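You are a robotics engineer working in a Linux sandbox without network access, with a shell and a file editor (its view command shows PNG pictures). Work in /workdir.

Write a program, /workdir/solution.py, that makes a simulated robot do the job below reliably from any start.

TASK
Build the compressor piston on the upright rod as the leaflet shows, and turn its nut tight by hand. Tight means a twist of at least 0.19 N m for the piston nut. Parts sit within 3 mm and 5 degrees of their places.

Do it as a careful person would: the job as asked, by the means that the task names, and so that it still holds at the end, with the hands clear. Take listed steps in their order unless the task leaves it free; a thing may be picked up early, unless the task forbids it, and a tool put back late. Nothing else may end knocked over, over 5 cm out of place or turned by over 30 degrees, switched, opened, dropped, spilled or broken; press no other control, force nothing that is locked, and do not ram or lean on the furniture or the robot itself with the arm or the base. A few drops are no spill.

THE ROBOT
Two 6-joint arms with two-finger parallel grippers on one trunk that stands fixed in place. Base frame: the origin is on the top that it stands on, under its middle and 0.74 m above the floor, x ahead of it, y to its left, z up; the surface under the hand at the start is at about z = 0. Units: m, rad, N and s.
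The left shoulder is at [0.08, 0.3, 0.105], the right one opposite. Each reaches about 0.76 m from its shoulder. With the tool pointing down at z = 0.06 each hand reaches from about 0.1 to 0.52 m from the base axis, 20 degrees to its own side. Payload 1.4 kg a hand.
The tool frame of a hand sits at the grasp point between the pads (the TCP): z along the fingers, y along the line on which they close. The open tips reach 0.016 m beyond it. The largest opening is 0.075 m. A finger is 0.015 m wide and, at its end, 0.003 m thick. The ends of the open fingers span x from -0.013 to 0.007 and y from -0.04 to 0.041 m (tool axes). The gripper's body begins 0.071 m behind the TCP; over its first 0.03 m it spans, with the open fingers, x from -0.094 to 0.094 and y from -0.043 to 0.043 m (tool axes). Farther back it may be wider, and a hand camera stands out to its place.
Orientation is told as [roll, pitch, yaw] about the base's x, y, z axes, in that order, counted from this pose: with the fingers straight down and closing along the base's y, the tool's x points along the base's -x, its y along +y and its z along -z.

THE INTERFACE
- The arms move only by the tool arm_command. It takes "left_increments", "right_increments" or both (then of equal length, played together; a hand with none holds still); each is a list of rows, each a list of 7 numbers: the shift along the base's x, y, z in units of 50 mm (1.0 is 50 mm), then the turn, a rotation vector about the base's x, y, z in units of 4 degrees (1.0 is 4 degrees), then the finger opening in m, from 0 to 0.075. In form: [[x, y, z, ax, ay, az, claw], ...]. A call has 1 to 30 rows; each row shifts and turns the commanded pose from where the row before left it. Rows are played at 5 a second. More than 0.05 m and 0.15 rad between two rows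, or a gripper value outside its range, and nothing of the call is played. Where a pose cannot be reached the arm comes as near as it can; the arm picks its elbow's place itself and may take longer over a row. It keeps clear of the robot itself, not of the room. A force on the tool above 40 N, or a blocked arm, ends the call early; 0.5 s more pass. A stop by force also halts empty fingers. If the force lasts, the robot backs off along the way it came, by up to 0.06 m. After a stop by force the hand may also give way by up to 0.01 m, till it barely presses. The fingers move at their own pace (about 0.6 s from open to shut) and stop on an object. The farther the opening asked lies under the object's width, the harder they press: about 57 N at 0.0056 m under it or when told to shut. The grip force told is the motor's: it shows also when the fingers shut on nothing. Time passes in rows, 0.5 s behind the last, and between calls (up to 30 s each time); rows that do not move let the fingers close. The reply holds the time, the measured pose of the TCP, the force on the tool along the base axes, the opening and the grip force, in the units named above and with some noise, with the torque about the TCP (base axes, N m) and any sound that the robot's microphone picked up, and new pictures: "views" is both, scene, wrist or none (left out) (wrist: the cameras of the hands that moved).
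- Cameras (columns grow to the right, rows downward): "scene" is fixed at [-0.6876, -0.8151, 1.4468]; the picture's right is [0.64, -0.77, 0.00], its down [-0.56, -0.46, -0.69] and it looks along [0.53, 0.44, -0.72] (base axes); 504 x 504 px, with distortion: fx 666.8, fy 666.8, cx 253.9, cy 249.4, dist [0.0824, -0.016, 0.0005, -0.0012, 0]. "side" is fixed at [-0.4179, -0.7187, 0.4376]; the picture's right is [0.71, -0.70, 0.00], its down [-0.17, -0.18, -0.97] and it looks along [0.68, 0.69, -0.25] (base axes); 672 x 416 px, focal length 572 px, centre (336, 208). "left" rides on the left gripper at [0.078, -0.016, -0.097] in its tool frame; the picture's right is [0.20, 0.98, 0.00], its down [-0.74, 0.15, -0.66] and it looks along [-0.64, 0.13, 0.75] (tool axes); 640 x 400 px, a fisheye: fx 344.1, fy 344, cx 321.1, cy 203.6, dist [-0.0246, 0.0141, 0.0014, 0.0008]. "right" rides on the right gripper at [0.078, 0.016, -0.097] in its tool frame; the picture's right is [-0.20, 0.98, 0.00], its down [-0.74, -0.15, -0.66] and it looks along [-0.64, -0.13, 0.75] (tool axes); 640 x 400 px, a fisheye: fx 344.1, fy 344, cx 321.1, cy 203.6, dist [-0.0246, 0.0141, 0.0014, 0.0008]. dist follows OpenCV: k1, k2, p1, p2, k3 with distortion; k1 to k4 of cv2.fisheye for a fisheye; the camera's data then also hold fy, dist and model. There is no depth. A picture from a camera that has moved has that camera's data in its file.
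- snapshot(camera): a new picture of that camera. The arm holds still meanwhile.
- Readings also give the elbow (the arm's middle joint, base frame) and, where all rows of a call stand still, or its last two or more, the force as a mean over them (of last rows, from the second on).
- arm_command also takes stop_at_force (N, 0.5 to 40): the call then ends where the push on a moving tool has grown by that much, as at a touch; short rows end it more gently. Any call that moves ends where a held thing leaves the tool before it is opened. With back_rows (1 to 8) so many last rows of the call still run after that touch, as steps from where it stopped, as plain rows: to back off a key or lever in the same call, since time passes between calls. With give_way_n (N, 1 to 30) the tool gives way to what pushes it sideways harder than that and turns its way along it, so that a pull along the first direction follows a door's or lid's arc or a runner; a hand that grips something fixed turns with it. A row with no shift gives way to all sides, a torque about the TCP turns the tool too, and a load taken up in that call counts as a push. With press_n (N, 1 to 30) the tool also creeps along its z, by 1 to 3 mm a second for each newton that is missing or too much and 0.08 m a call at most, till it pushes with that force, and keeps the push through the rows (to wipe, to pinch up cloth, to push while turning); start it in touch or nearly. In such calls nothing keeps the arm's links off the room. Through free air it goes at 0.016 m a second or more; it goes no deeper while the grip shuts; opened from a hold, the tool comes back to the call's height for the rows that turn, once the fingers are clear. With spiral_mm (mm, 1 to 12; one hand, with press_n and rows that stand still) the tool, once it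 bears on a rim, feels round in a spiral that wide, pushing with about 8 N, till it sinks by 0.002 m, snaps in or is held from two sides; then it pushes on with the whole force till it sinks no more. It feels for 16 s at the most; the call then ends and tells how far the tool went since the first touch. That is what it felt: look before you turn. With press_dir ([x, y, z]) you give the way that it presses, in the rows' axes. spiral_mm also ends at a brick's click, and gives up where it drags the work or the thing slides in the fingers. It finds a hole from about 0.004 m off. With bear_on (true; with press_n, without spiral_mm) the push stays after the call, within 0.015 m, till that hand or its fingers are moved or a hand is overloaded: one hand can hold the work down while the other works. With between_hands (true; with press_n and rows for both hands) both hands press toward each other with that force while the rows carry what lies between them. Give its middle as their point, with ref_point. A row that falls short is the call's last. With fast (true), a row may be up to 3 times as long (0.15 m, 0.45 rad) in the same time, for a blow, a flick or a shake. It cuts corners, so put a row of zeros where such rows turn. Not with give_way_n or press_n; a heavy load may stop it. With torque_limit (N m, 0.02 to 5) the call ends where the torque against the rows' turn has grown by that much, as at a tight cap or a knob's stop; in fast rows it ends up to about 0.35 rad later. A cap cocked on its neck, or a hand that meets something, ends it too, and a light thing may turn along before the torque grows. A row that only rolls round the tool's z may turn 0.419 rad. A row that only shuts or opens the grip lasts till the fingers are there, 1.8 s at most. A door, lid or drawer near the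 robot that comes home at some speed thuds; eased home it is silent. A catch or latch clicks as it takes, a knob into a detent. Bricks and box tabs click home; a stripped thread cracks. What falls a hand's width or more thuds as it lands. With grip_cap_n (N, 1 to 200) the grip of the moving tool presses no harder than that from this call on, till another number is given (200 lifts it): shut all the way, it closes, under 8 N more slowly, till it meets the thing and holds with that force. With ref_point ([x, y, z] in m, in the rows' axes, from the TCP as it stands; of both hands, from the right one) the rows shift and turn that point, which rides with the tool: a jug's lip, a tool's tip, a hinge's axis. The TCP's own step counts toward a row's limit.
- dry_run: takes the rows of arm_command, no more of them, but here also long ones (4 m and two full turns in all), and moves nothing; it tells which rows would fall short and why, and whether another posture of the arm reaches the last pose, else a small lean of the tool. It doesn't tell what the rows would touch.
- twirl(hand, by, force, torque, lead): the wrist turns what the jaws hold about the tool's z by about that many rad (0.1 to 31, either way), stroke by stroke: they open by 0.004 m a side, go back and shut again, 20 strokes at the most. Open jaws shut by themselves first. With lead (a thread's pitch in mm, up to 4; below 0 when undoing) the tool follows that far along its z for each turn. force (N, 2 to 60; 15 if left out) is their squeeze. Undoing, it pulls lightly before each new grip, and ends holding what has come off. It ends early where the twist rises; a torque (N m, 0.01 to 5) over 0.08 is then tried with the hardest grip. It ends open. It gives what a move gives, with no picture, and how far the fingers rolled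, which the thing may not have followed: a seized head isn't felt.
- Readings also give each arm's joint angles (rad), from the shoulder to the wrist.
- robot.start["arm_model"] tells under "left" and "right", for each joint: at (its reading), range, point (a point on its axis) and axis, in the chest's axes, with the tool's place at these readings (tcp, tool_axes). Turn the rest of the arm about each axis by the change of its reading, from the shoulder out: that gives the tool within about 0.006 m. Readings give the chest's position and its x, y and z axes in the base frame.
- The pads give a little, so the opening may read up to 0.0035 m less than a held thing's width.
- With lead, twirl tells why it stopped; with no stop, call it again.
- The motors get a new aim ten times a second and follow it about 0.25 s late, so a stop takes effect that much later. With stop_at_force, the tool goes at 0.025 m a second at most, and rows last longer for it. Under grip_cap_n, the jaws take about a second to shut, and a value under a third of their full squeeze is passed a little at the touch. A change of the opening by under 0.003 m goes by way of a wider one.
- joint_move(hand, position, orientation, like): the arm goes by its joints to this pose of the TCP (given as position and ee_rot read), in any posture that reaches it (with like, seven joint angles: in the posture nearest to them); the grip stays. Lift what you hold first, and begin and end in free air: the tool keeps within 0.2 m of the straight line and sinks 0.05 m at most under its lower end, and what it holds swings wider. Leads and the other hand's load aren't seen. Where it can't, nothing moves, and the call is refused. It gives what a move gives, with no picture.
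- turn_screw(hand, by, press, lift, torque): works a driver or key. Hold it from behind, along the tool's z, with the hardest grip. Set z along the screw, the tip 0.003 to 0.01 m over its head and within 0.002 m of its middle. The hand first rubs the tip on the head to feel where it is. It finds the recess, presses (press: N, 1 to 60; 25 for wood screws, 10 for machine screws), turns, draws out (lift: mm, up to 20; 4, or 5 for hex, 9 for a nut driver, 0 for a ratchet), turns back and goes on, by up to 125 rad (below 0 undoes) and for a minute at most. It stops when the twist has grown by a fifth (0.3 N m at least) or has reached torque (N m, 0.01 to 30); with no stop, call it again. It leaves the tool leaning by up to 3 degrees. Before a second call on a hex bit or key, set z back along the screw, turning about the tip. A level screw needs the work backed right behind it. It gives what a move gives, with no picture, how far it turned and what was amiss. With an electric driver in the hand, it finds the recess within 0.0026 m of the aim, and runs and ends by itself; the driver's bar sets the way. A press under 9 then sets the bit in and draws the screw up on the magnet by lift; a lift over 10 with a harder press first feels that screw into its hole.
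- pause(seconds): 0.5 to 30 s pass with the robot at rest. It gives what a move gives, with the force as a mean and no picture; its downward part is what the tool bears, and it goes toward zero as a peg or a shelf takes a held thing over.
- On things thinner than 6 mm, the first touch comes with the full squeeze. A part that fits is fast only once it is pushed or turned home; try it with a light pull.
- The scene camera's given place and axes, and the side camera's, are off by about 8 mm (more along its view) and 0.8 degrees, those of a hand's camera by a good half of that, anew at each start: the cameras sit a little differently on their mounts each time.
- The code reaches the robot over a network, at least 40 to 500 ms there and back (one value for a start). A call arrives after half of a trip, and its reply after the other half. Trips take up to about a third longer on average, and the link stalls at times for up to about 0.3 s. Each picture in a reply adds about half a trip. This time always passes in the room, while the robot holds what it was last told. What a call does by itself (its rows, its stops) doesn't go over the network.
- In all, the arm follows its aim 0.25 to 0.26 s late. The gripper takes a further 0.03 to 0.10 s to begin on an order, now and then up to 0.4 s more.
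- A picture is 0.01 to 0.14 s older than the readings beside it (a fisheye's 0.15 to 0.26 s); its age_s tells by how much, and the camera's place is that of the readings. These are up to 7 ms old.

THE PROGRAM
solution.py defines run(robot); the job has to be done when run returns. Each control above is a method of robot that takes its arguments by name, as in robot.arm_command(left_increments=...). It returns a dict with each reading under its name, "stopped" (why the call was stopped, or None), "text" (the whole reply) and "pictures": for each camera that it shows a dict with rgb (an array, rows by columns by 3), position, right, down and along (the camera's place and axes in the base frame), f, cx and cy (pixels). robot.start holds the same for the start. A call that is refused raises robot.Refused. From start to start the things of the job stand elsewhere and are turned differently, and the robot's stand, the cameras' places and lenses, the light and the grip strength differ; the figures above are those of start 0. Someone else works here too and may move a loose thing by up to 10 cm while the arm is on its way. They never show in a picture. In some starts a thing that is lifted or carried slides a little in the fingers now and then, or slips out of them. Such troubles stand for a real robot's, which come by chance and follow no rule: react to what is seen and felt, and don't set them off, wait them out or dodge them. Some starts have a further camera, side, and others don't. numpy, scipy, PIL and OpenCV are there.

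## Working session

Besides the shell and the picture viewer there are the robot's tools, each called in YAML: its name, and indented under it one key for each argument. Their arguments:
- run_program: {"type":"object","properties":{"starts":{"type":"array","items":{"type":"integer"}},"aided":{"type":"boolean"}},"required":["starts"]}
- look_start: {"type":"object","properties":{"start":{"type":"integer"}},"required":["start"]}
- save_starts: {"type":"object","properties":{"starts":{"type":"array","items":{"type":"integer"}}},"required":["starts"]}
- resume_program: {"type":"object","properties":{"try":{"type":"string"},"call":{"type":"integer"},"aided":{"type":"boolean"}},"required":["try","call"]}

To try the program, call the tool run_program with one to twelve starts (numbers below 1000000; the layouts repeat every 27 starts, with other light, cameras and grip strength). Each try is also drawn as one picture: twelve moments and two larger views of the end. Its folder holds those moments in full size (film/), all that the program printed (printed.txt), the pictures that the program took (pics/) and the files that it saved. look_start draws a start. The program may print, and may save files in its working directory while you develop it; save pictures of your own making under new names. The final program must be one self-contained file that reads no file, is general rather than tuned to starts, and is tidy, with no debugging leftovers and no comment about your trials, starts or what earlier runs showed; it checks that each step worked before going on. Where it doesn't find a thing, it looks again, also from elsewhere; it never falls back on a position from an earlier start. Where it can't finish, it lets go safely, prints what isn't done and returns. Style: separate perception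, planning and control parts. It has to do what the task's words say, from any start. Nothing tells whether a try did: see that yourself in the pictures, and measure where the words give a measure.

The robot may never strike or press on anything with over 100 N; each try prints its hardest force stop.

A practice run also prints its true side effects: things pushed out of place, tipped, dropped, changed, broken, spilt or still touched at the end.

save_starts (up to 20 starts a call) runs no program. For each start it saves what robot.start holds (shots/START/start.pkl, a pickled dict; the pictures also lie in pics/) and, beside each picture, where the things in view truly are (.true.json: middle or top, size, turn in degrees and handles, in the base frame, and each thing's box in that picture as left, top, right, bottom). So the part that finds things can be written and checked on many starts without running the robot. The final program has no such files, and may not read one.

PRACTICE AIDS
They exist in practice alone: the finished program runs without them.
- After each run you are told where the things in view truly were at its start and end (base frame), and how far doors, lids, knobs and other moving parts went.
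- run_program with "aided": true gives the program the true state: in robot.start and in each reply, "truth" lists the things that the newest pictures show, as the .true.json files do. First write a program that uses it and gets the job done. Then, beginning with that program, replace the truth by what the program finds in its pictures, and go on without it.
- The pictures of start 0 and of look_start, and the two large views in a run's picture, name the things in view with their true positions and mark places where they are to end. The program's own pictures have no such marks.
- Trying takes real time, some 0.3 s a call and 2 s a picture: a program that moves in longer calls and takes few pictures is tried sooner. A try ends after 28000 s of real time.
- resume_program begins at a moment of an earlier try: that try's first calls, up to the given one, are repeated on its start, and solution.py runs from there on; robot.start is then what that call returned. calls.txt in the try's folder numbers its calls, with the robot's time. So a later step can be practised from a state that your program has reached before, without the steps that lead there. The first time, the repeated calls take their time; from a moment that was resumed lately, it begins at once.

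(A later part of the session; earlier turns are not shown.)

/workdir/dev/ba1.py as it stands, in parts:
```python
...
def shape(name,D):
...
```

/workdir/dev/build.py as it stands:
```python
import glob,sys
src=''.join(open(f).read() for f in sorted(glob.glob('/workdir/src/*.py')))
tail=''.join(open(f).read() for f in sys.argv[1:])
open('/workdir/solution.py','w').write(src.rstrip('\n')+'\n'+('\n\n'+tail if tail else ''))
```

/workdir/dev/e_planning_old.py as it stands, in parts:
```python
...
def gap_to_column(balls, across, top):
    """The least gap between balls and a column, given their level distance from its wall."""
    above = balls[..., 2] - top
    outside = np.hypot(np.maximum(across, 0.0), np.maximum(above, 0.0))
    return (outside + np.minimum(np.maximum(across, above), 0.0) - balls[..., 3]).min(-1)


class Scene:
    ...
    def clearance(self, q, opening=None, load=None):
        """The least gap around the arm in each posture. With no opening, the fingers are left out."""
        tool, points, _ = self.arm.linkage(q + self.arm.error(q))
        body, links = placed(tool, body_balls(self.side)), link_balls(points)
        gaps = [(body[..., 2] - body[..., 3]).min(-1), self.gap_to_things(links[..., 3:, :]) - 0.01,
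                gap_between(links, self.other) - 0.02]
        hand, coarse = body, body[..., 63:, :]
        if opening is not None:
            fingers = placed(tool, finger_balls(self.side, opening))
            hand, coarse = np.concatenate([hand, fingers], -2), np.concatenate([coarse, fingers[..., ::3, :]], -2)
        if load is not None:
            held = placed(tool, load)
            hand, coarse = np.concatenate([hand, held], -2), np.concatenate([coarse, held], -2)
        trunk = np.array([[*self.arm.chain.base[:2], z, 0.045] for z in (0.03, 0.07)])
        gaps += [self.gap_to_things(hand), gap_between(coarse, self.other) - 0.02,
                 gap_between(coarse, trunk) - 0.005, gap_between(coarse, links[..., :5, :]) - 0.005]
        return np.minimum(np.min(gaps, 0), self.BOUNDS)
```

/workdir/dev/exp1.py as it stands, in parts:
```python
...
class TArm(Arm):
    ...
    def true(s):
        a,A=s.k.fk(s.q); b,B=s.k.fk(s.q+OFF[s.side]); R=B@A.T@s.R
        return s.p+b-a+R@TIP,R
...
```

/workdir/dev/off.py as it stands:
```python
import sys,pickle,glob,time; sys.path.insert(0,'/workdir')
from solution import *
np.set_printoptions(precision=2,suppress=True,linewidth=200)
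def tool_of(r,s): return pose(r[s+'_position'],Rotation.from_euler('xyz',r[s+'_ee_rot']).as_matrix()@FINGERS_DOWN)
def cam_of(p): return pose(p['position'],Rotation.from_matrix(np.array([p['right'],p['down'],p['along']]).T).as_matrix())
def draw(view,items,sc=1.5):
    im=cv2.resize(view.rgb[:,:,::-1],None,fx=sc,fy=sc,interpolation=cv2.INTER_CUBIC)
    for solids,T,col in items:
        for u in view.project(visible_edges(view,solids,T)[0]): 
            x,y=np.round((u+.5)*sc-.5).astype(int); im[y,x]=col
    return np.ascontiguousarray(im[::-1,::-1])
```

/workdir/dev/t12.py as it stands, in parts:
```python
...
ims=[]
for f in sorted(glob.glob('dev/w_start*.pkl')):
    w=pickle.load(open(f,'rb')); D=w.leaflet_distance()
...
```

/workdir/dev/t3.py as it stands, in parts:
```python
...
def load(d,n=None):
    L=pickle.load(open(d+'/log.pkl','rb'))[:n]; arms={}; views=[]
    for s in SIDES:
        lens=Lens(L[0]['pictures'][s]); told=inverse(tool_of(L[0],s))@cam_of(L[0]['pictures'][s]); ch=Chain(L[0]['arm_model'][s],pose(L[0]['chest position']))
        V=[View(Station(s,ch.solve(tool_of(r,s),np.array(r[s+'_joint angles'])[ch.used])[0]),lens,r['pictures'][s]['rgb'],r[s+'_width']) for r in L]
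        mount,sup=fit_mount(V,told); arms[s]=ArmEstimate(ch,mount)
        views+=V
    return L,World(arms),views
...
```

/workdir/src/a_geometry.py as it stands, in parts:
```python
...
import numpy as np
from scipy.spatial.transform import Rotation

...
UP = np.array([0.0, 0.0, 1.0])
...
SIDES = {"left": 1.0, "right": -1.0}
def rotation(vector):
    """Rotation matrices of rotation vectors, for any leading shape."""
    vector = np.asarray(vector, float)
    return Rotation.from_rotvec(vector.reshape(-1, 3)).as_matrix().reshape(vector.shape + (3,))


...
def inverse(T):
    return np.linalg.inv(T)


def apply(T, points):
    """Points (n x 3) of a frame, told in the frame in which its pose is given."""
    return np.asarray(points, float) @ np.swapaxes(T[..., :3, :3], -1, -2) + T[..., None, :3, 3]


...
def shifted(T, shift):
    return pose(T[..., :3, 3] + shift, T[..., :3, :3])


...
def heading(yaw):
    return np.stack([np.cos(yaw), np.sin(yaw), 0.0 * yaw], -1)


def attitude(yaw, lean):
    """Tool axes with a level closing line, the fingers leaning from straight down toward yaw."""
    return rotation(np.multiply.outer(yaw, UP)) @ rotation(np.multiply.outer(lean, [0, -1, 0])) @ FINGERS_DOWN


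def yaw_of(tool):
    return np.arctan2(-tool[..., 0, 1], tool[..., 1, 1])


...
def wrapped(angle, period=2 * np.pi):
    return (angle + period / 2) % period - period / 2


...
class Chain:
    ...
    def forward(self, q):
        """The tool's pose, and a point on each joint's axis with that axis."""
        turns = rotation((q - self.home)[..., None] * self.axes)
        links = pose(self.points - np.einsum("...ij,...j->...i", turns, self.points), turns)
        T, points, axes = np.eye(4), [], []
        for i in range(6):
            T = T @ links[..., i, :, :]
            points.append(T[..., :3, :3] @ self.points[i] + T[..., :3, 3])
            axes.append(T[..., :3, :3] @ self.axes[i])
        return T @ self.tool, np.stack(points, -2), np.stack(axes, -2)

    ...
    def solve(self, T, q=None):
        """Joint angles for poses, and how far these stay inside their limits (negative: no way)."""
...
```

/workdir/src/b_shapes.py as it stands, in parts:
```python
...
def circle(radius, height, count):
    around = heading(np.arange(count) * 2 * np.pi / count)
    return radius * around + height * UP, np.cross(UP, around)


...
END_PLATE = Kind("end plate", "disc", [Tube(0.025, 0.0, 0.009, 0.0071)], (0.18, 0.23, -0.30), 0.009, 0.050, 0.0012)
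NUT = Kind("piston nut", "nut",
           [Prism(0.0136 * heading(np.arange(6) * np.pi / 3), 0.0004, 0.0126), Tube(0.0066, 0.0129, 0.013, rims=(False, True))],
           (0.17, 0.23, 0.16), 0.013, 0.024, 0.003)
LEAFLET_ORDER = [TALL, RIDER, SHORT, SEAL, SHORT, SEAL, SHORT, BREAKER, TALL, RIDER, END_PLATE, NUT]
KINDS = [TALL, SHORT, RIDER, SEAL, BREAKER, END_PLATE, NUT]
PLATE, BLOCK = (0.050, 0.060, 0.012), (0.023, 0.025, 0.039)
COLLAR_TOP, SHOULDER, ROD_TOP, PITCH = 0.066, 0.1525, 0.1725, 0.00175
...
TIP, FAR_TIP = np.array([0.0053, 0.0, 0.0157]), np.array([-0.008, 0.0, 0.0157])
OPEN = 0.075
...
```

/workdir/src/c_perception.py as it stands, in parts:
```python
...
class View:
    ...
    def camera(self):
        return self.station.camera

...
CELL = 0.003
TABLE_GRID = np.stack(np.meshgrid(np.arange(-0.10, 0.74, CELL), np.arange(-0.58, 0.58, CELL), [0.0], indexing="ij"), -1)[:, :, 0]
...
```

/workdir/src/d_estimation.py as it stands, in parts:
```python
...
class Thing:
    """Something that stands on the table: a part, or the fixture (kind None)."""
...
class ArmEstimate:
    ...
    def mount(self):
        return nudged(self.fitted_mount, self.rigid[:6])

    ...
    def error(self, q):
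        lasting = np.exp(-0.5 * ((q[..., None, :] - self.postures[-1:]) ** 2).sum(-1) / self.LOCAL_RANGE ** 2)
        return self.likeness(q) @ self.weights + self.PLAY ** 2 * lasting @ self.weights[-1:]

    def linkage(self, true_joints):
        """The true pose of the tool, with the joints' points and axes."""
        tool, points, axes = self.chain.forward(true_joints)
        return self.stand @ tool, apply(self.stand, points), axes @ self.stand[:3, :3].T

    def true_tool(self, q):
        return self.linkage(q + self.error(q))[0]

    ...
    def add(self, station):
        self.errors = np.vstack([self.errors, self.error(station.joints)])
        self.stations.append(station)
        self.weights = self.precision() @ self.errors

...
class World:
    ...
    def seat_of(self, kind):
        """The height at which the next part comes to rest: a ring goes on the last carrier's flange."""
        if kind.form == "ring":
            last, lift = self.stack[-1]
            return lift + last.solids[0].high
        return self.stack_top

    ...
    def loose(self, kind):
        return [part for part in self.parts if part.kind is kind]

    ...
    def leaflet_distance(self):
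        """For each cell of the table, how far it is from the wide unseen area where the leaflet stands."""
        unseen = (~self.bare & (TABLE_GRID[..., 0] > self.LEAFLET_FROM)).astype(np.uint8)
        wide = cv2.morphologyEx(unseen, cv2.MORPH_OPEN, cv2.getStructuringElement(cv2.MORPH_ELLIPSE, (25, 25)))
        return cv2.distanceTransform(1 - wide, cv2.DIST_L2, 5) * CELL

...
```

```bash
cd /workdir && cat > src/e_planning.py <<'E'


# =============================================================================================
# Planning
# =============================================================================================

# ---- Keeping clear: the arm is modelled as balls (rows of x, y, z, radius), the things as columns ----

def finger_balls(opening):
    rows = []
    for z in np.linspace(TIP[2], -0.058, 7):
        thick = np.interp(z, [-0.05, -0.012, TIP[2]], [0.025, 0.0075, 0.003])
        far = np.interp(z, [-0.06, -0.042, TIP[2]], [-0.075, -0.049, FAR_TIP[0]])
        rows += [(x, sign * (opening / 2 + y), z, 0.0) for sign in (1, -1)
                 for x, y in ((TIP[0], 0.0), (TIP[0], thick), (far / 2, thick), (far, thick / 2))]
    return np.array(rows)


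def palm_balls():
    return np.array([(x, y, -0.068, 0.008) for x in np.linspace(-0.087, -0.001, 9) for y in np.linspace(-0.036, 0.036, 7)])


def body_balls(side):
    """The gripper's body, its wrist and its camera."""
    rows = [(x, y, -0.083, 0.018) for x in (-0.077, -0.044, -0.011) for y in (-0.026, 0.0, 0.026)]
    rows += [(-0.044, 0.0, z, 0.033) for z in (-0.12, -0.15, -0.18)]
    rows += [(0.078, -0.016, -0.097, 0.018), (0.05, -0.016, -0.112, 0.012), (0.022, -0.012, -0.125, 0.012)]
    return np.array(rows) * [1, SIDES[side], 1, 1]


def link_balls(points):
    """The upper arm and the forearm, from the points on the joints' axes."""
    shares = np.linspace(0.0, 1.0, 7)[:, None]
    upper, fore = (points[..., None, i, :] * (1 - shares) + points[..., None, i + 1, :] * shares for i in (1, 2))
    centres = np.concatenate([upper, fore, points[..., 4:5, :]], -2)
    return np.concatenate([centres, np.full(centres.shape[:-1] + (1,), 0.04)], -1)


def load_balls(kind, hold):
    """A part that is held at a pose in the tool frame."""
    rim = np.vstack([circle(kind.radius, height, 10)[0] for height in (0.0, kind.height)] + [np.zeros(3)])
    return np.c_[apply(hold, rim), np.zeros(len(rim))]


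def placed(T, balls):
    centres = apply(T, balls[:, :3])
    return np.concatenate([centres, np.broadcast_to(balls[:, 3:], centres.shape[:-1] + (1,))], -1)


def gap_between(balls, others):
    apart = np.linalg.norm(balls[..., :, None, :3] - others[..., None, :, :3], axis=-1)
    return (apart - balls[..., :, None, 3] - others[..., None, :, 3]).min((-1, -2))


def gap_to_column(balls, across, top):
    """The least gap between balls and a column, given their level distance from its wall."""
    above = balls[..., 2] - top
    outside = np.hypot(np.maximum(across, 0.0), np.maximum(above, 0.0))
    return (outside + np.minimum(np.maximum(across, above), 0.0) - balls[..., 3]).min(-1)


def other_side(side):
    return next(name for name in SIDES if name != side)


class Scene:
    """The obstacles for one arm: all that is known on the table, and the other arm in its given posture."""
    LEAFLET_HEIGHT, LEAFLET_SLOPE = 0.27, 0.1
    TRUNK = [(np.zeros(3), 0.06, 0.12), (np.array([-0.04, 0.0, 0.0]), 0.05, 0.7)]

    def __init__(self, world, side, other_joints, without=None):
        self.world, self.side, self.arm = world, side, world.arms[side]
        tool, points, _ = world.arms[other_side(side)].linkage(other_joints)
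        self.other = np.vstack([link_balls(points), placed(tool, body_balls(other_side(side))),
                                placed(tool, finger_balls(OPEN)[::6] + [0, 0, 0, 0.015])])
        self.leaflet = world.leaflet_distance()
        self.columns = self.TRUNK + [(arm.chain.base, 0.06, 0.04) for arm in world.arms.values()]
        self.columns += [(part.place, part.kind.radius, part.kind.height) for part in world.parts if part is not without]
        if world.fixture:
            self.columns += [(world.fixture.place, radius, top) for radius, top in
                             ((0.026 if world.stack else 0.016, world.stack_top), (0.007, SHOULDER), (0.0055, ROD_TOP))]

    def gap_to_things(self, balls):
        gaps = [gap_to_column(balls, np.linalg.norm(balls[..., :2] - place[:2], axis=-1) - radius, top)
                for place, radius, top in self.columns]
        if self.world.fixture:
            local = np.abs(apply(inverse(self.world.fixture.pose), balls[..., :3])[..., :2])
            for box in (PLATE, (BLOCK[0] + 0.008, BLOCK[1] + 0.008, BLOCK[2])):
                beyond = local - box[:2]
                across = np.linalg.norm(np.maximum(beyond, 0.0), axis=-1) + np.minimum(beyond.max(-1), 0.0)
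                gaps.append(gap_to_column(balls, across, box[2]))
        cells = np.round((balls[..., :2] - TABLE_GRID[0, 0, :2]) / CELL).astype(int)
        across = self.leaflet[tuple(np.moveaxis(np.clip(cells, 0, np.array(self.leaflet.shape) - 1), -1, 0))]
        gaps.append(gap_to_column(balls, across + self.LEAFLET_SLOPE * balls[..., 2] * (across > 0), self.LEAFLET_HEIGHT))
        return np.min(gaps, 0)

    def clearance(self, q, opening=None, load=None):
        """The least gap around the arm in each posture. With no opening, the fingers are left out."""
        tool, points, _ = self.arm.linkage(q + self.arm.error(q))
        links, body, palm = link_balls(points), placed(tool, body_balls(self.side)), placed(tool, palm_balls())
        extras = [finger_balls(opening)] * (opening is not None) + [load] * (load is not None)
        hand = np.concatenate([body, palm] + [placed(tool, balls) for balls in extras], -2)
        coarse = np.concatenate([body] + [placed(tool, balls[::3]) for balls in extras], -2)
        shoulder = np.array([[*self.arm.chain.base[:2], z, 0.06] for z in (0.02, 0.07)])
        return np.min([(body[..., 2] - body[..., 3]).min(-1) + 0.003, self.gap_to_things(hand),
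                       self.gap_to_things(links[..., 3:, :]) - 0.01, gap_between(links, self.other) - 0.02,
                       gap_between(coarse, self.other) - 0.02, gap_between(coarse, shoulder) - 0.005,
                       gap_between(coarse, links[..., :5, :]) - 0.015], 0)

    def rate(self, poses, opening=None, load=None):
        """Postures for rows of poses, and a score for each row: 0 at best, minus infinity where it can't be done."""
        q, room = self.arm.solve(poses)
        room, gap = room.min(-1), np.full(len(q), -1.0)
        reached = room > 0.05
        if reached.any():
            gap[reached] = self.clearance(q[reached], opening, load).min(-1)
        score = 100 * np.minimum(gap - 0.013, 0.0) + 4 * np.minimum(room - 0.22, 0.0)
        return q, np.where(gap > 0.002, score, -np.inf)


# ---- Poses ----

LEANS = np.array([-0.3, -0.15, 0.0, 0.15, 0.3, 0.38, 0.46, 0.54, 0.62, 0.7, 0.78, 0.84])
HOVER, STANDOFF, RAISE = 0.022, 0.04, 0.04
SURVEY = [(0.3, 0.30, 0.17, 0.2, 0.0), (0.4, 0.19, 0.16, 0.0, 0.1), (-0.15, 0.17, 0.14, -0.05, 0.0), (-0.7, 0.17, 0.16, 0.05, 0.0),
          (-1.1, 0.17, 0.15, 0.0, -0.5), (-0.75, 0.22, 0.24, 0.4, 0.0), (-0.2, 0.30, 0.22, 0.35, 0.0), (0.2, 0.36, 0.08, 0.6, 0.0)]
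PARKED = (0.35, 0.28, 0.22, 0.4, 0.0)


def polar_pose(arm, side, outward, radius, height, lean, twist):
    """A tool pose told from an arm's own base, with angles counted away from the robot's middle."""
    sign = SIDES[side]
    return pose(arm.chain.base + radius * heading(sign * outward) + height * UP, attitude(sign * (outward + twist), lean))


def parked_posture(world, side):
    return world.arms[side].solve(polar_pose(world.arms[side], side, *PARKED))[0]


def grip_pose(kind, place, yaw, lean):
    """The tool poses at which the fingertips straddle an upright part."""
    axes = attitude(yaw, lean)
    share = np.interp(lean, [-0.3, 0.3], [0.15, 0.85])[..., None]
    contact = np.einsum("...ij,...j->...i", axes, share * TIP + (1 - share) * FAR_TIP)
    lowest = np.minimum(axes[..., 2, :] @ TIP, axes[..., 2, :] @ FAR_TIP)
    return pose(place - contact * [1, 1, 0] + np.multiply.outer(kind.grip_height - lowest, UP), axes)


def backed_off(tool, height=STANDOFF):
    return shifted(tool, height * (UP - 0.5 * heading(yaw_of(tool))))


def carrying(hold, place, yaw):
    """The tool poses that put a held part upright at a place, with the fingers pointing toward yaw."""
    axes = rotation(np.multiply.outer(yaw - yaw_of(hold[:3, :3].T), UP)) @ hold[:3, :3].T
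    return pose(place - axes @ hold[:3, 3], axes)


def usual_hold(kind, lean):
    return inverse(grip_pose(kind, np.zeros(3), 0.0, lean))


def opening_for(kind):
    return min(OPEN, kind.grip_width + 0.019)


# ---- Choices ----

@dataclass
class Grip:
    side: str
    part: Thing
    yaw: float
    lean: float
    score: float

    @property
    def pose(self):
        return grip_pose(self.part.kind, self.part.place, self.yaw, self.lean)


def working_scene(world, side, without=None):
    return Scene(world, side, parked_posture(world, other_side(side)), without)


def plan_mounting(scene, kind, hold):
    """The best yaw at which to lower a held part onto the rod, and its score."""
    world = scene.world
    turns = np.linspace(-0.75, 0.75, 7)
    yaws = scene.arm.chain.bearing(world.fixture.place) + turns
    heights = np.linspace(world.seat_of(kind), ROD_TOP + HOVER, 3)
    _, score = scene.rate(np.stack([carrying(hold, world.fixture.place + z * UP, yaws) for z in heights], 1))
    score = score - 0.5 * np.abs(turns)
    return yaws[score.argmax()], score.max()


def plan_strokes(scene, hold):
    """The widest range of yaw, as (first, last), through which a held nut can be turned clockwise."""
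    world = scene.world
    yaws = scene.arm.chain.bearing(world.fixture.place) + np.radians(np.arange(90, -91, -5))
    heights = (world.stack_top, ROD_TOP + 0.012)
    _, score = scene.rate(np.stack([carrying(hold, world.fixture.place + z * UP, yaws) for z in heights], 1))
    runs = np.split(yaws, np.flatnonzero(np.diff(score > -1.0)) + 1)[int(score[0] <= -1.0)::2]
    widest = max(runs, key=len, default=[0.0])
    return widest[0], widest[-1]


def rate_hold(scene, kind, hold):
    """How well a part that is held like this can be brought home."""
    score = plan_mounting(scene, kind, hold)[1]
    if kind is NUT:
        span = np.subtract(*plan_strokes(scene, hold))
        return score + min(span - 2.4, 0.0) if span > 1.1 else -np.inf
    return score


def rate_grips(scene, part, leans):
    """All ways to take a part with the given leans."""
    bearing = scene.arm.chain.bearing(part.place)
    turns = np.linspace(-1.6, 1.6, 17)
    if part.kind is NUT:
        turns = wrapped(part.yaw - bearing, np.pi / 3) + np.arange(-2, 3) * np.pi / 3
    turn, lean = (x.ravel() for x in np.meshgrid(turns, leans))
    tool = grip_pose(part.kind, part.place, bearing + turn, lean)
    _, scores = scene.rate(np.stack([tool, backed_off(tool), shifted(tool, RAISE * UP)], 1), opening_for(part.kind))
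    return [Grip(scene.side, part, bearing + t, l, score - 0.25 * t ** 2) for t, l, score in zip(turn, lean, scores) if score > -np.inf]


def plan_grips(world, kind, to_mount=True):
    """The ways to take a part of a kind, best first: so that it can go on the rod, or else in any way."""
    grips = []
    for side in SIDES:
        worth = {lean: -0.5 * abs(lean - 0.3) for lean in LEANS}
        if to_mount:
            scene = working_scene(world, side)
            worth = {lean: rate_hold(scene, kind, usual_hold(kind, lean)) - 0.8 * lean for lean in LEANS[LEANS > 0.2]}
        leans = [lean for lean in worth if worth[lean] > -np.inf]
        for part in world.loose(kind) if leans else []:
            grips += [replace(grip, score=grip.score + worth[grip.lean])
                      for grip in rate_grips(working_scene(world, side, part), part, leans)]
    return sorted(grips, key=lambda grip: -grip.score)


def plan_set_down(scene, kind, hold):
    """The tool pose that sets a held part down at a free spot from where it is easy to take again."""
    chain, sign = scene.arm.chain, SIDES[scene.side]
    outward, radius = (x.ravel() for x in np.meshgrid(np.linspace(-1.1, 0.2, 14), np.linspace(0.24, 0.42, 7)))
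    spots = chain.base + radius[:, None] * heading(sign * outward)
    approach = spots[:, None] - np.multiply.outer([0.0, 0.06, 0.12], heading(sign * outward)).swapaxes(0, 1)
    free = scene.gap_to_things(np.concatenate([approach, np.zeros(approach.shape[:-1] + (1,))], -1) + [0, 0, 0.001, 0])
    cells = np.round((spots[:, :2] - TABLE_GRID[0, 0, :2]) / CELL).astype(int)
    on_table = cv2.erode(scene.world.bare.astype(np.uint8), np.ones((25, 25)))[tuple(cells.T)] > 0
    tool = carrying(hold, spots, sign * outward)
    _, score = scene.rate(np.stack([tool, backed_off(tool), shifted(tool, RAISE * UP)], 1), opening_for(kind), load_balls(kind, hold))
    score = score + 20 * np.minimum(free, 0.06) - 3 * np.abs(radius - 0.35) - 2.0 * ~on_table
    return tool[score.argmax()] if score.max() > -np.inf else None


def plan_look(world, spot):
    """The arm and posture whose camera has the best view of a spot, or None."""
    best = (-np.inf, None, None)
    turn, lean, distance = (x.ravel() for x in np.meshgrid(np.linspace(-1.5, 1.5, 7), [-0.7, -0.45, -0.2, 0.05, 0.3], [0.2, 0.27, 0.36]))
    for side, arm in world.arms.items():
        axes = attitude(arm.chain.bearing(spot) + turn, lean)
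        sight = axes @ arm.mount[:3, :3] @ np.array([0.0, -0.3, 0.95])
        tool = pose(spot - distance[:, None] * sight - axes @ arm.mount[:3, 3], axes)
        scene = working_scene(world, side)
        q, score = scene.rate(tool[:, None], OPEN)
        lines = spot + 0.01 * UP - (distance[:, None] * np.linspace(0.1, 0.8, 15))[..., None] * sight[:, None]
        hidden = scene.gap_to_things(np.concatenate([lines, np.zeros(lines.shape[:-1] + (1,))], -1)) < 0.0
        score = score - 0.3 * np.abs(turn) - 3 * distance - sight[:, 2] - 2.0 * hidden
        score[tool[:, 2, 3] < 0.08] = -np.inf
        best = max(best, (score.max(), side, q[score.argmax(), 0]), key=lambda entry: entry[0])
    return best[1:] if best[0] > -np.inf else None


# ---- Paths ----

def between(a, b, spacing):
    return np.linspace(a, b, 2 + int(np.abs(b - a).max() / spacing))


def plan_route(scene, start, goal, opening, load=None):
    """Postures that lead from start to goal along straight lines in joint space, or None."""
    chain = scene.arm.chain
    ends = scene.clearance(np.stack([start, goal]), opening, load)

    def is_clear(a, b):
        path = between(a, b, 0.025)
        far = np.linalg.norm(path[:, None] - np.stack([start, goal]), axis=-1)
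        needed = np.minimum(0.014, (ends - 0.002 + 0.03 * far).min(1))
        height = scene.arm.true_tool(path)[:, 2, 3]
        return np.all(scene.clearance(path, opening, load) >= needed) and height.min() > min(0.05, height[0], height[-1]) - 0.005

    if is_clear(start, goal):
        return [goal]
    shapes = [(0.3, 0.12, 0.4), (0.2, 0.14, 0.1), (0.4, 0.13, 0.6), (0.22, 0.22, 0.3), (0.32, 0.26, 0.55), (0.42, 0.26, 0.7), (0.3, 0.32, 0.9)]
    raised = chain.solve(np.stack([polar_pose(scene.arm, scene.side, 0.0, *shape, 0.0) for shape in shapes]))[0]
    vias = [np.r_[turn, q[1:]] for q in raised for turn in (start[0], (start[0] + goal[0]) / 2, goal[0])]
    for end in (start, goal):
        tool = chain.forward(end)[0]
        q, room = chain.solve(np.stack([shifted(tool, 0.06 * UP), shifted(tool, 0.13 * UP), backed_off(tool, 0.08),
                                        shifted(tool, -0.07 * heading(yaw_of(tool)))]), end)
        vias += list(q[room > 0.03])
    nodes = np.array([start, goal] + vias)
    nodes = nodes[np.r_[True, True, scene.clearance(nodes[2:], opening, load) > 0.01]]
    lengths = np.linalg.norm((nodes[:, None] - nodes) * [1.0, 1.0, 1.0, 0.6, 0.4, 0.3], axis=-1) + 0.1
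    lengths[0, 1], passed = 0.0, set()
    while True:
        before = dijkstra(lengths, indices=0, return_predecessors=True)[1]
        if before[1] < 0:
            return None
        route = [1]
        while route[0] != 0:
            route.insert(0, before[route[0]])
        for a, b in zip(route, route[1:]):
            if (a, b) not in passed and not is_clear(nodes[a], nodes[b]):
                lengths[a, b] = 0.0
                break
            passed.add((a, b))
        else:
            return list(nodes[route[1:]])
E
sed -i 's/^from scipy.spatial.transform import Rotation/from scipy.sparse.csgraph import dijkstra\nfrom scipy.spatial.transform import Rotation/' src/a_geometry.py
cat > dev/t14.py <<'E'
from off import *
import json
def truth_world(i):
    T={}
    for f in glob.glob('/workdir/shots/%d/pics/*.true.json'%i):
        d=json.load(open(f))
        for t in (d if isinstance(d,list) else d['things']): T[tuple(t['centre'])]=t
    return T
for f in sorted(glob.glob('dev/w_start*.pkl'))[int(sys.argv[1])::2]:
    w=pickle.load(open(f,'rb')); out=[]; t0=time.time(); at={s:parked_posture(w,s) for s in SIDES}; legs=''
    if not w.loose(END_PLATE): w.parts.append(Thing(END_PLATE,np.array([.144,.27,0])))
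    for k in LEAFLET_ORDER:
        g=plan_grips(w,k); tag=''
        if not g:
            g=plan_grips(w,k,False); tag='RELOC'
            if not g: out.append('NONE'+str(w.loose(k)[0].place)); w.parts.remove(w.loose(k)[0]); w.stack.append((k,w.seat_of(k))); continue
            g0=g[0]; w.parts.remove(g0.part); hold=usual_hold(k,g0.lean); T=plan_set_down(working_scene(w,g0.side),k,hold)
            tag+='%s %.2f %s'%(g0.side[0],g0.lean,g0.part.place[:2]); w.parts.append(Thing.at(k,T@hold)); g=plan_grips(w,k)
        g=g[0]; sc=working_scene(w,g.side); arm=w.arms[g.side]
        r=plan_route(sc,at[g.side],arm.solve(backed_off(g.pose))[0],opening_for(k)); legs+=str(len(r)) if r else 'X'
        w.parts.remove(g.part); sc=working_scene(w,g.side); hold=usual_hold(k,g.lean); yaw,s=plan_mounting(sc,k,hold)
        top=arm.solve(carrying(hold,w.fixture.place+(ROD_TOP+HOVER)*UP,yaw))[0]
        r=plan_route(sc,arm.solve(shifted(g.pose,RAISE*UP))[0],top,k.grip_width,load_balls(k,hold)); legs+=(str(len(r)) if r else 'X')+' '
        at={s:parked_posture(w,s) for s in SIDES}; at[g.side]=top
        out.append('%s%s%.2f/%.1f/%.1f'%(tag,g.side[0],g.lean,g.yaw-arm.chain.bearing(g.part.place),g.score))
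        if k is NUT: out.append('span %.0f'%np.degrees(np.subtract(*plan_strokes(sc,hold))))
        w.stack.append((k,w.seat_of(k)))
    print(f[6:-4],' '.join(out),'|',legs,'%.0fs'%(time.time()-t0))
E
python dev/build.py; export OMP_NUM_THREADS=1; time (python dev/t14.py 0 > dev/o0.txt 2>&1 &  python dev/t14.py 1 > dev/o1.txt 2>&1; wait); cat dev/o0.txt dev/o1.txt
```

```text
Traceback (most recent call last):
  File "/workdir/dev/t14.py", line 13, in <module>
    g=plan_grips(w,k); tag=''
  File "/workdir/solution.py", line 1198, in plan_grips
    worth = {lean: rate_hold(scene, kind, usual_hold(kind, lean)) - 0.8 * lean for lean in LEANS[LEANS > 0.2]}
                   ~~~~~~~~~^^^^^^^^^^^^^^^^^^^^^^^^^^^^^^^^^^^^^
  File "/workdir/solution.py", line 1172, in rate_hold
    score = plan_mounting(scene, kind, hold)[1]
            ~~~~~~~~~~~~~^^^^^^^^^^^^^^^^^^^
  File "/workdir/solution.py", line 1154, in plan_mounting
    _, score = scene.rate(np.stack([carrying(hold, world.fixture.place + z * UP, yaws) for z in heights], 1))
               ~~~~~~~~~~^^^^^^^^^^^^^^^^^^^^^^^^^^^^^^^^^^^^^^^^^^^^^^^^^^^^^^^^^^^^^^^^^^^^^^^^^^^^^^^^^^^^
  File "/workdir/solution.py", line 1078, in rate
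    gap[reached] = self.clearance(q[reached], opening, load).min(-1)
                   ~~~~~~~~~~~~~~^^^^^^^^^^^^^^^^^^^^^^^^^^^
  File "/workdir/solution.py", line 1063, in clearance
    extras = [finger_balls(opening)] * (opening is not None) + [load] * (load is not None)
              ~~~~~~~~~~~~^^^^^^^^^
  File "/workdir/solution.py", line 976, in finger_balls
    rows += [(x, sign * (opening / 2 + y), z, 0.0) for sign in (1, -1)
                         ~~~~~~~~^~~
TypeError: unsupported operand type(s) for /: 'NoneType' and 'int'
Traceback (most recent call last):
  File "/workdir/dev/t14.py", line 13, in <module>
    g=plan_grips(w,k); tag=''
  File "/workdir/solution.py", line 1198, in plan_grips
    worth = {lean: rate_hold(scene, kind, usual_hold(kind, lean)) - 0.8 * lean for lean in LEANS[LEANS > 0.2]}
                   ~~~~~~~~~^^^^^^^^^^^^^^^^^^^^^^^^^^^^^^^^^^^^^
  File "/workdir/solution.py", line 1172, in rate_hold
    score = plan_mounting(scene, kind, hold)[1]
            ~~~~~~~~~~~~~^^^^^^^^^^^^^^^^^^^
  File "/workdir/solution.py", line 1154, in plan_mounting
    _, score = scene.rate(np.stack([carrying(hold, world.fixture.place + z * UP, yaws) for z in heights], 1))
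               ~~~~~~~~~~^^^^^^^^^^^^^^^^^^^^^^^^^^^^^^^^^^^^^^^^^^^^^^^^^^^^^^^^^^^^^^^^^^^^^^^^^^^^^^^^^^^^
  File "/workdir/solution.py", line 1078, in rate
    gap[reached] = self.clearance(q[reached], opening, load).min(-1)
                   ~~~~~~~~~~~~~~^^^^^^^^^^^^^^^^^^^^^^^^^^^
  File "/workdir/solution.py", line 1063, in clearance
    extras = [finger_balls(opening)] * (opening is not None) + [load] * (load is not None)
              ~~~~~~~~~~~~^^^^^^^^^
  File "/workdir/solution.py", line 976, in finger_balls
    rows += [(x, sign * (opening / 2 + y), z, 0.0) for sign in (1, -1)
                         ~~~~~~~~^~~
TypeError: unsupported operand type(s) for /: 'NoneType' and 'int'
real	0m0.755s
user	0m0.982s
sys	0m0.151s
```

```bash
cd /workdir && python - <<'E'
p='src/e_planning.py'; s=open(p).read()
s=s.replace("extras = [finger_balls(opening)] * (opening is not None) + [load] * (load is not None)","extras = [balls for balls in (opening and finger_balls(opening), load) if balls is not None]")
open(p,'w').write(s)
E
python dev/build.py; export OMP_NUM_THREADS=1; time (python dev/t14.py 0 > dev/o0.txt 2>&1 &  python dev/t14.py 1 > dev/o1.txt 2>&1; wait); cat dev/o0.txt dev/o1.txt | tail -30
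```

```text
Traceback (most recent call last):
  File "/workdir/dev/t14.py", line 16, in <module>
    if not g: out.append('NONE'+str(w.loose(k)[0].place)); w.parts.remove(w.loose(k)[0]); w.stack.append((k,w.seat_of(k))); continue
                                    ~~~~~~~~~~^^^
IndexError: list index out of range
Traceback (most recent call last):
  File "/workdir/dev/t14.py", line 16, in <module>
    if not g: out.append('NONE'+str(w.loose(k)[0].place)); w.parts.remove(w.loose(k)[0]); w.stack.append((k,w.seat_of(k))); continue
                                    ~~~~~~~~~~^^^
IndexError: list index out of range
real	0m0.626s
user	0m1.121s
sys	0m0.097s
```

```bash
cd /workdir && cat >> dev/off.py <<'E'
BYNAME={k.name:k for k in KINDS}
def load_world(f):
    w=pickle.load(open(f,'rb'))
    for t in w.parts+[s.thing for s in w.sightings]:
        if t.kind: t.kind=BYNAME[t.kind.name]
    w.stack=[(BYNAME[k.name],z) for k,z in w.stack]
    return w
E
sed -i "s/w=pickle.load(open(f,'rb')); out/w=load_world(f); out/" dev/t14.py; export OMP_NUM_THREADS=1; time (python dev/t14.py 0 > dev/o0.txt 2>&1 &  python dev/t14.py 1 > dev/o1.txt 2>&1; wait); cat dev/o0.txt dev/o1.txt | tail -30
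```

```text
start0 r0.84/0.0/-1.1 l0.78/0.2/-1.4 r0.78/0.0/-0.6 r0.78/0.0/-0.6 r0.46/0.0/-0.4 r0.38/0.0/-0.4 r0.62/-0.6/-0.6 l0.46/0.0/-0.4 r0.46/0.4/-0.4 r0.38/-0.4/-0.4 r0.38/0.0/-0.3 r0.62/-0.9/-0.8 span 130 | 12 22 12 22 22 12 22 12 22 12 12 12  8s
start10 l0.84/0.0/-1.1 r0.78/0.0/-1.4 r0.78/0.0/-0.6 l0.78/0.0/-0.6 r0.46/0.0/-0.4 l0.46/0.4/-0.4 r0.46/0.0/-0.4 r0.46/0.0/-0.4 l0.46/0.0/-0.4 l0.46/0.0/-0.4 l0.46/0.0/-0.4 r0.78/0.8/-0.9 span 130 | 32 12 22 22 12 11 12 22 12 22 22 12  8s
start12 l0.84/0.0/-1.1 r0.78/0.0/-1.4 l0.78/0.0/-0.6 l0.78/0.0/-0.6 l0.38/0.0/-0.3 l0.62/0.6/-0.6 l0.38/0.0/-0.3 l0.38/-0.2/-0.3 l0.38/0.0/-0.3 l0.38/0.6/-0.4 l0.38/0.0/-0.3 r0.70/0.5/-0.7 span 130 | 21 12 12 22 11 23 12 22 22 11 22 12  8s
start17 r0.84/0.0/-1.1 l0.78/0.0/-1.4 r0.78/0.0/-0.6 l0.78/-0.2/-0.6 r0.38/0.0/-0.3 l0.54/0.6/-0.5 r0.38/0.0/-0.3 l0.54/0.0/-0.4 r0.46/0.0/-0.4 r0.38/-0.2/-0.3 l0.54/0.0/-0.4 r0.62/0.0/-0.6 span 130 | 12 12 22 22 12 11 12 12 22 22 12 11  8s
start3 l0.84/0.0/-1.1 r0.78/0.0/-1.4 l0.78/0.0/-0.6 l0.78/0.0/-0.6 l0.46/0.0/-0.4 r0.46/0.0/-0.4 r0.46/0.0/-0.4 l0.46/0.0/-0.4 l0.46/0.0/-0.4 r0.54/-0.2/-0.4 l0.46/0.0/-0.4 r0.78/-0.2/-0.8 span 130 | 12 12 12 22 12 22 22 12 22 12 12 12  8s
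start5 l0.84/0.0/-1.1 r0.78/0.2/-1.4 l0.78/0.0/-0.6 l0.78/0.0/-0.6 l0.46/0.0/-0.4 r0.46/-0.6/-0.5 r0.46/0.0/-0.4 l0.78/-1.2/-1.3 r0.46/0.0/-0.4 l0.46/0.0/-0.4 l0.46/0.0/-0.4 r0.70/-0.1/-0.7 span 130 | 32 12 12 12 12 11 22 12 12 22 12 12  8s
start1 l0.84/0.0/-1.1 l0.78/0.0/-1.4 l0.78/0.0/-0.6 l0.78/0.0/-0.6 r0.38/0.0/-0.3 r0.38/0.0/-0.3 r0.38/0.2/-0.3 l0.46/0.0/-0.4 r0.38/0.0/-0.3 l0.46/0.0/-0.4 r0.78/1.0/-0.9 r0.54/-0.1/-0.6 span 130 | 22 12 12 22 12 12 12 12 22 32 11 22  8s
start11 l0.84/0.0/-1.1 l0.78/0.0/-1.4 l0.78/0.0/-0.6 r0.78/0.0/-0.6 l0.46/0.0/-0.4 l0.38/0.6/-0.4 l0.46/0.0/-0.4 l0.38/0.0/-0.3 l0.46/-0.6/-0.5 l0.38/0.2/-0.4 l0.38/-0.6/-0.4 l0.46/0.5/-0.7 span 120 | 12 22 22 12 12 12 12 22 22 22 22 11  8s
start14 l0.84/0.0/-1.1 l0.78/0.0/-1.4 l0.78/0.0/-0.6 r0.78/0.0/-0.6 l0.46/0.0/-0.4 r0.62/0.6/-0.6 l0.38/0.0/-0.4 l0.38/0.0/-0.3 l0.46/0.0/-0.4 l0.38/0.4/-0.4 l0.38/0.0/-0.3 r0.78/0.2/-1.0 span 115 | 12 22 12 12 12 22 12 22 22 22 22 12  8s
start2 l0.84/0.0/-1.1 r0.78/0.0/-1.4 l0.78/0.0/-0.6 l0.78/0.0/-0.6 l0.38/0.0/-0.3 r0.54/0.0/-0.4 l0.38/0.4/-0.4 l0.38/0.0/-0.3 r0.54/0.0/-0.4 l0.38/0.0/-0.3 l0.38/0.0/-0.3 l0.54/0.0/-0.6 span 130 | 12 22 22 12 22 22 22 12 12 12 22 22  9s
start4 l0.84/0.0/-1.1 l0.78/0.0/-1.4 l0.78/0.0/-0.6 l0.78/0.0/-0.6 l0.38/0.0/-0.3 r0.46/0.0/-0.4 l0.38/0.0/-0.3 l0.38/-0.4/-0.3 r0.54/-0.6/-0.5 l0.38/0.0/-0.3 l0.38/0.0/-0.3 l0.78/0.3/-0.6 span 140 | 12 22 22 22 12 32 12 23 12 12 22 11  8s
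start8 l0.84/0.0/-1.1 r0.78/0.0/-1.4 l0.78/0.0/-0.6 r0.78/0.0/-0.6 r0.38/0.0/-0.3 r0.38/0.0/-0.3 r0.38/-0.2/-0.3 r0.62/0.0/-0.5 l0.54/0.0/-0.4 r0.38/0.2/-0.3 r0.38/0.0/-0.3 r0.54/-0.4/-0.6 span 130 | 12 12 12 12 32 12 12 11 12 22 22 22  8s
real	0m47.994s
user	1m31.619s
sys	0m1.949s
```

```bash
cd /workdir && python - <<'E'
import pickle,re
seen=set()
for d in ['004_start0','005_start0','007_start0']:
    for r in pickle.load(open('runs/%s/log.pkl'%d,'rb')):
        ex=[l for l in r['text'].split('\n') if not l.startswith(('time_s','left_','right_','chest','left joints','right joints'))]
        k=re.sub(r'[-\d.]+','#',str(ex))+str(r['stopped'])[:12]
        if k not in seen: seen.add(k); print(d,r['stopped'],'|',str(ex)[:330],[x for x in r if not x.startswith(('time_s','left_','right_','chest','left joints','right joints','truth','pictures','side','c','tag','stopped','text'))])
D=pickle.load(open('runs/006_start0/dry.pkl','rb')); print(D[0][3][:600])
E
```

```text
004_start0 None | [] ['arm_model']
004_start0 None | ['taken'] ['taken']
005_start0 None | ["right hand out of reach, approached as far as the arm can: row 1 (row 1: the arm would meet the robot's body; short by 0.028 m and 0.0 rad)"] ['right hand out of reach, approached as far as the arm can']
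005_start0 stopped in row 5 (right hand): the force on the tool passed its limit at 40 N (the readings are from after the stop); the commanded pose is now the measured one | ['stops so far: 1, the hardest at 40 N', 'stopped in row 5 (right hand): the force on the tool passed its limit at 40 N (the readings are from after the stop); the commanded pose is now the measured one'] ['stops so far']
005_start0 None | ['stops so far: 1, the hardest at 40 N'] ['stops so far']
left hand would fall short: row 21, 22, 23, 24, 25, 26, 27, 28, 29, 30 (row 21: the arm would meet the robot's body; short by 0.004 m and 0.0 rad; no clear posture reaches the last pose from here)
```

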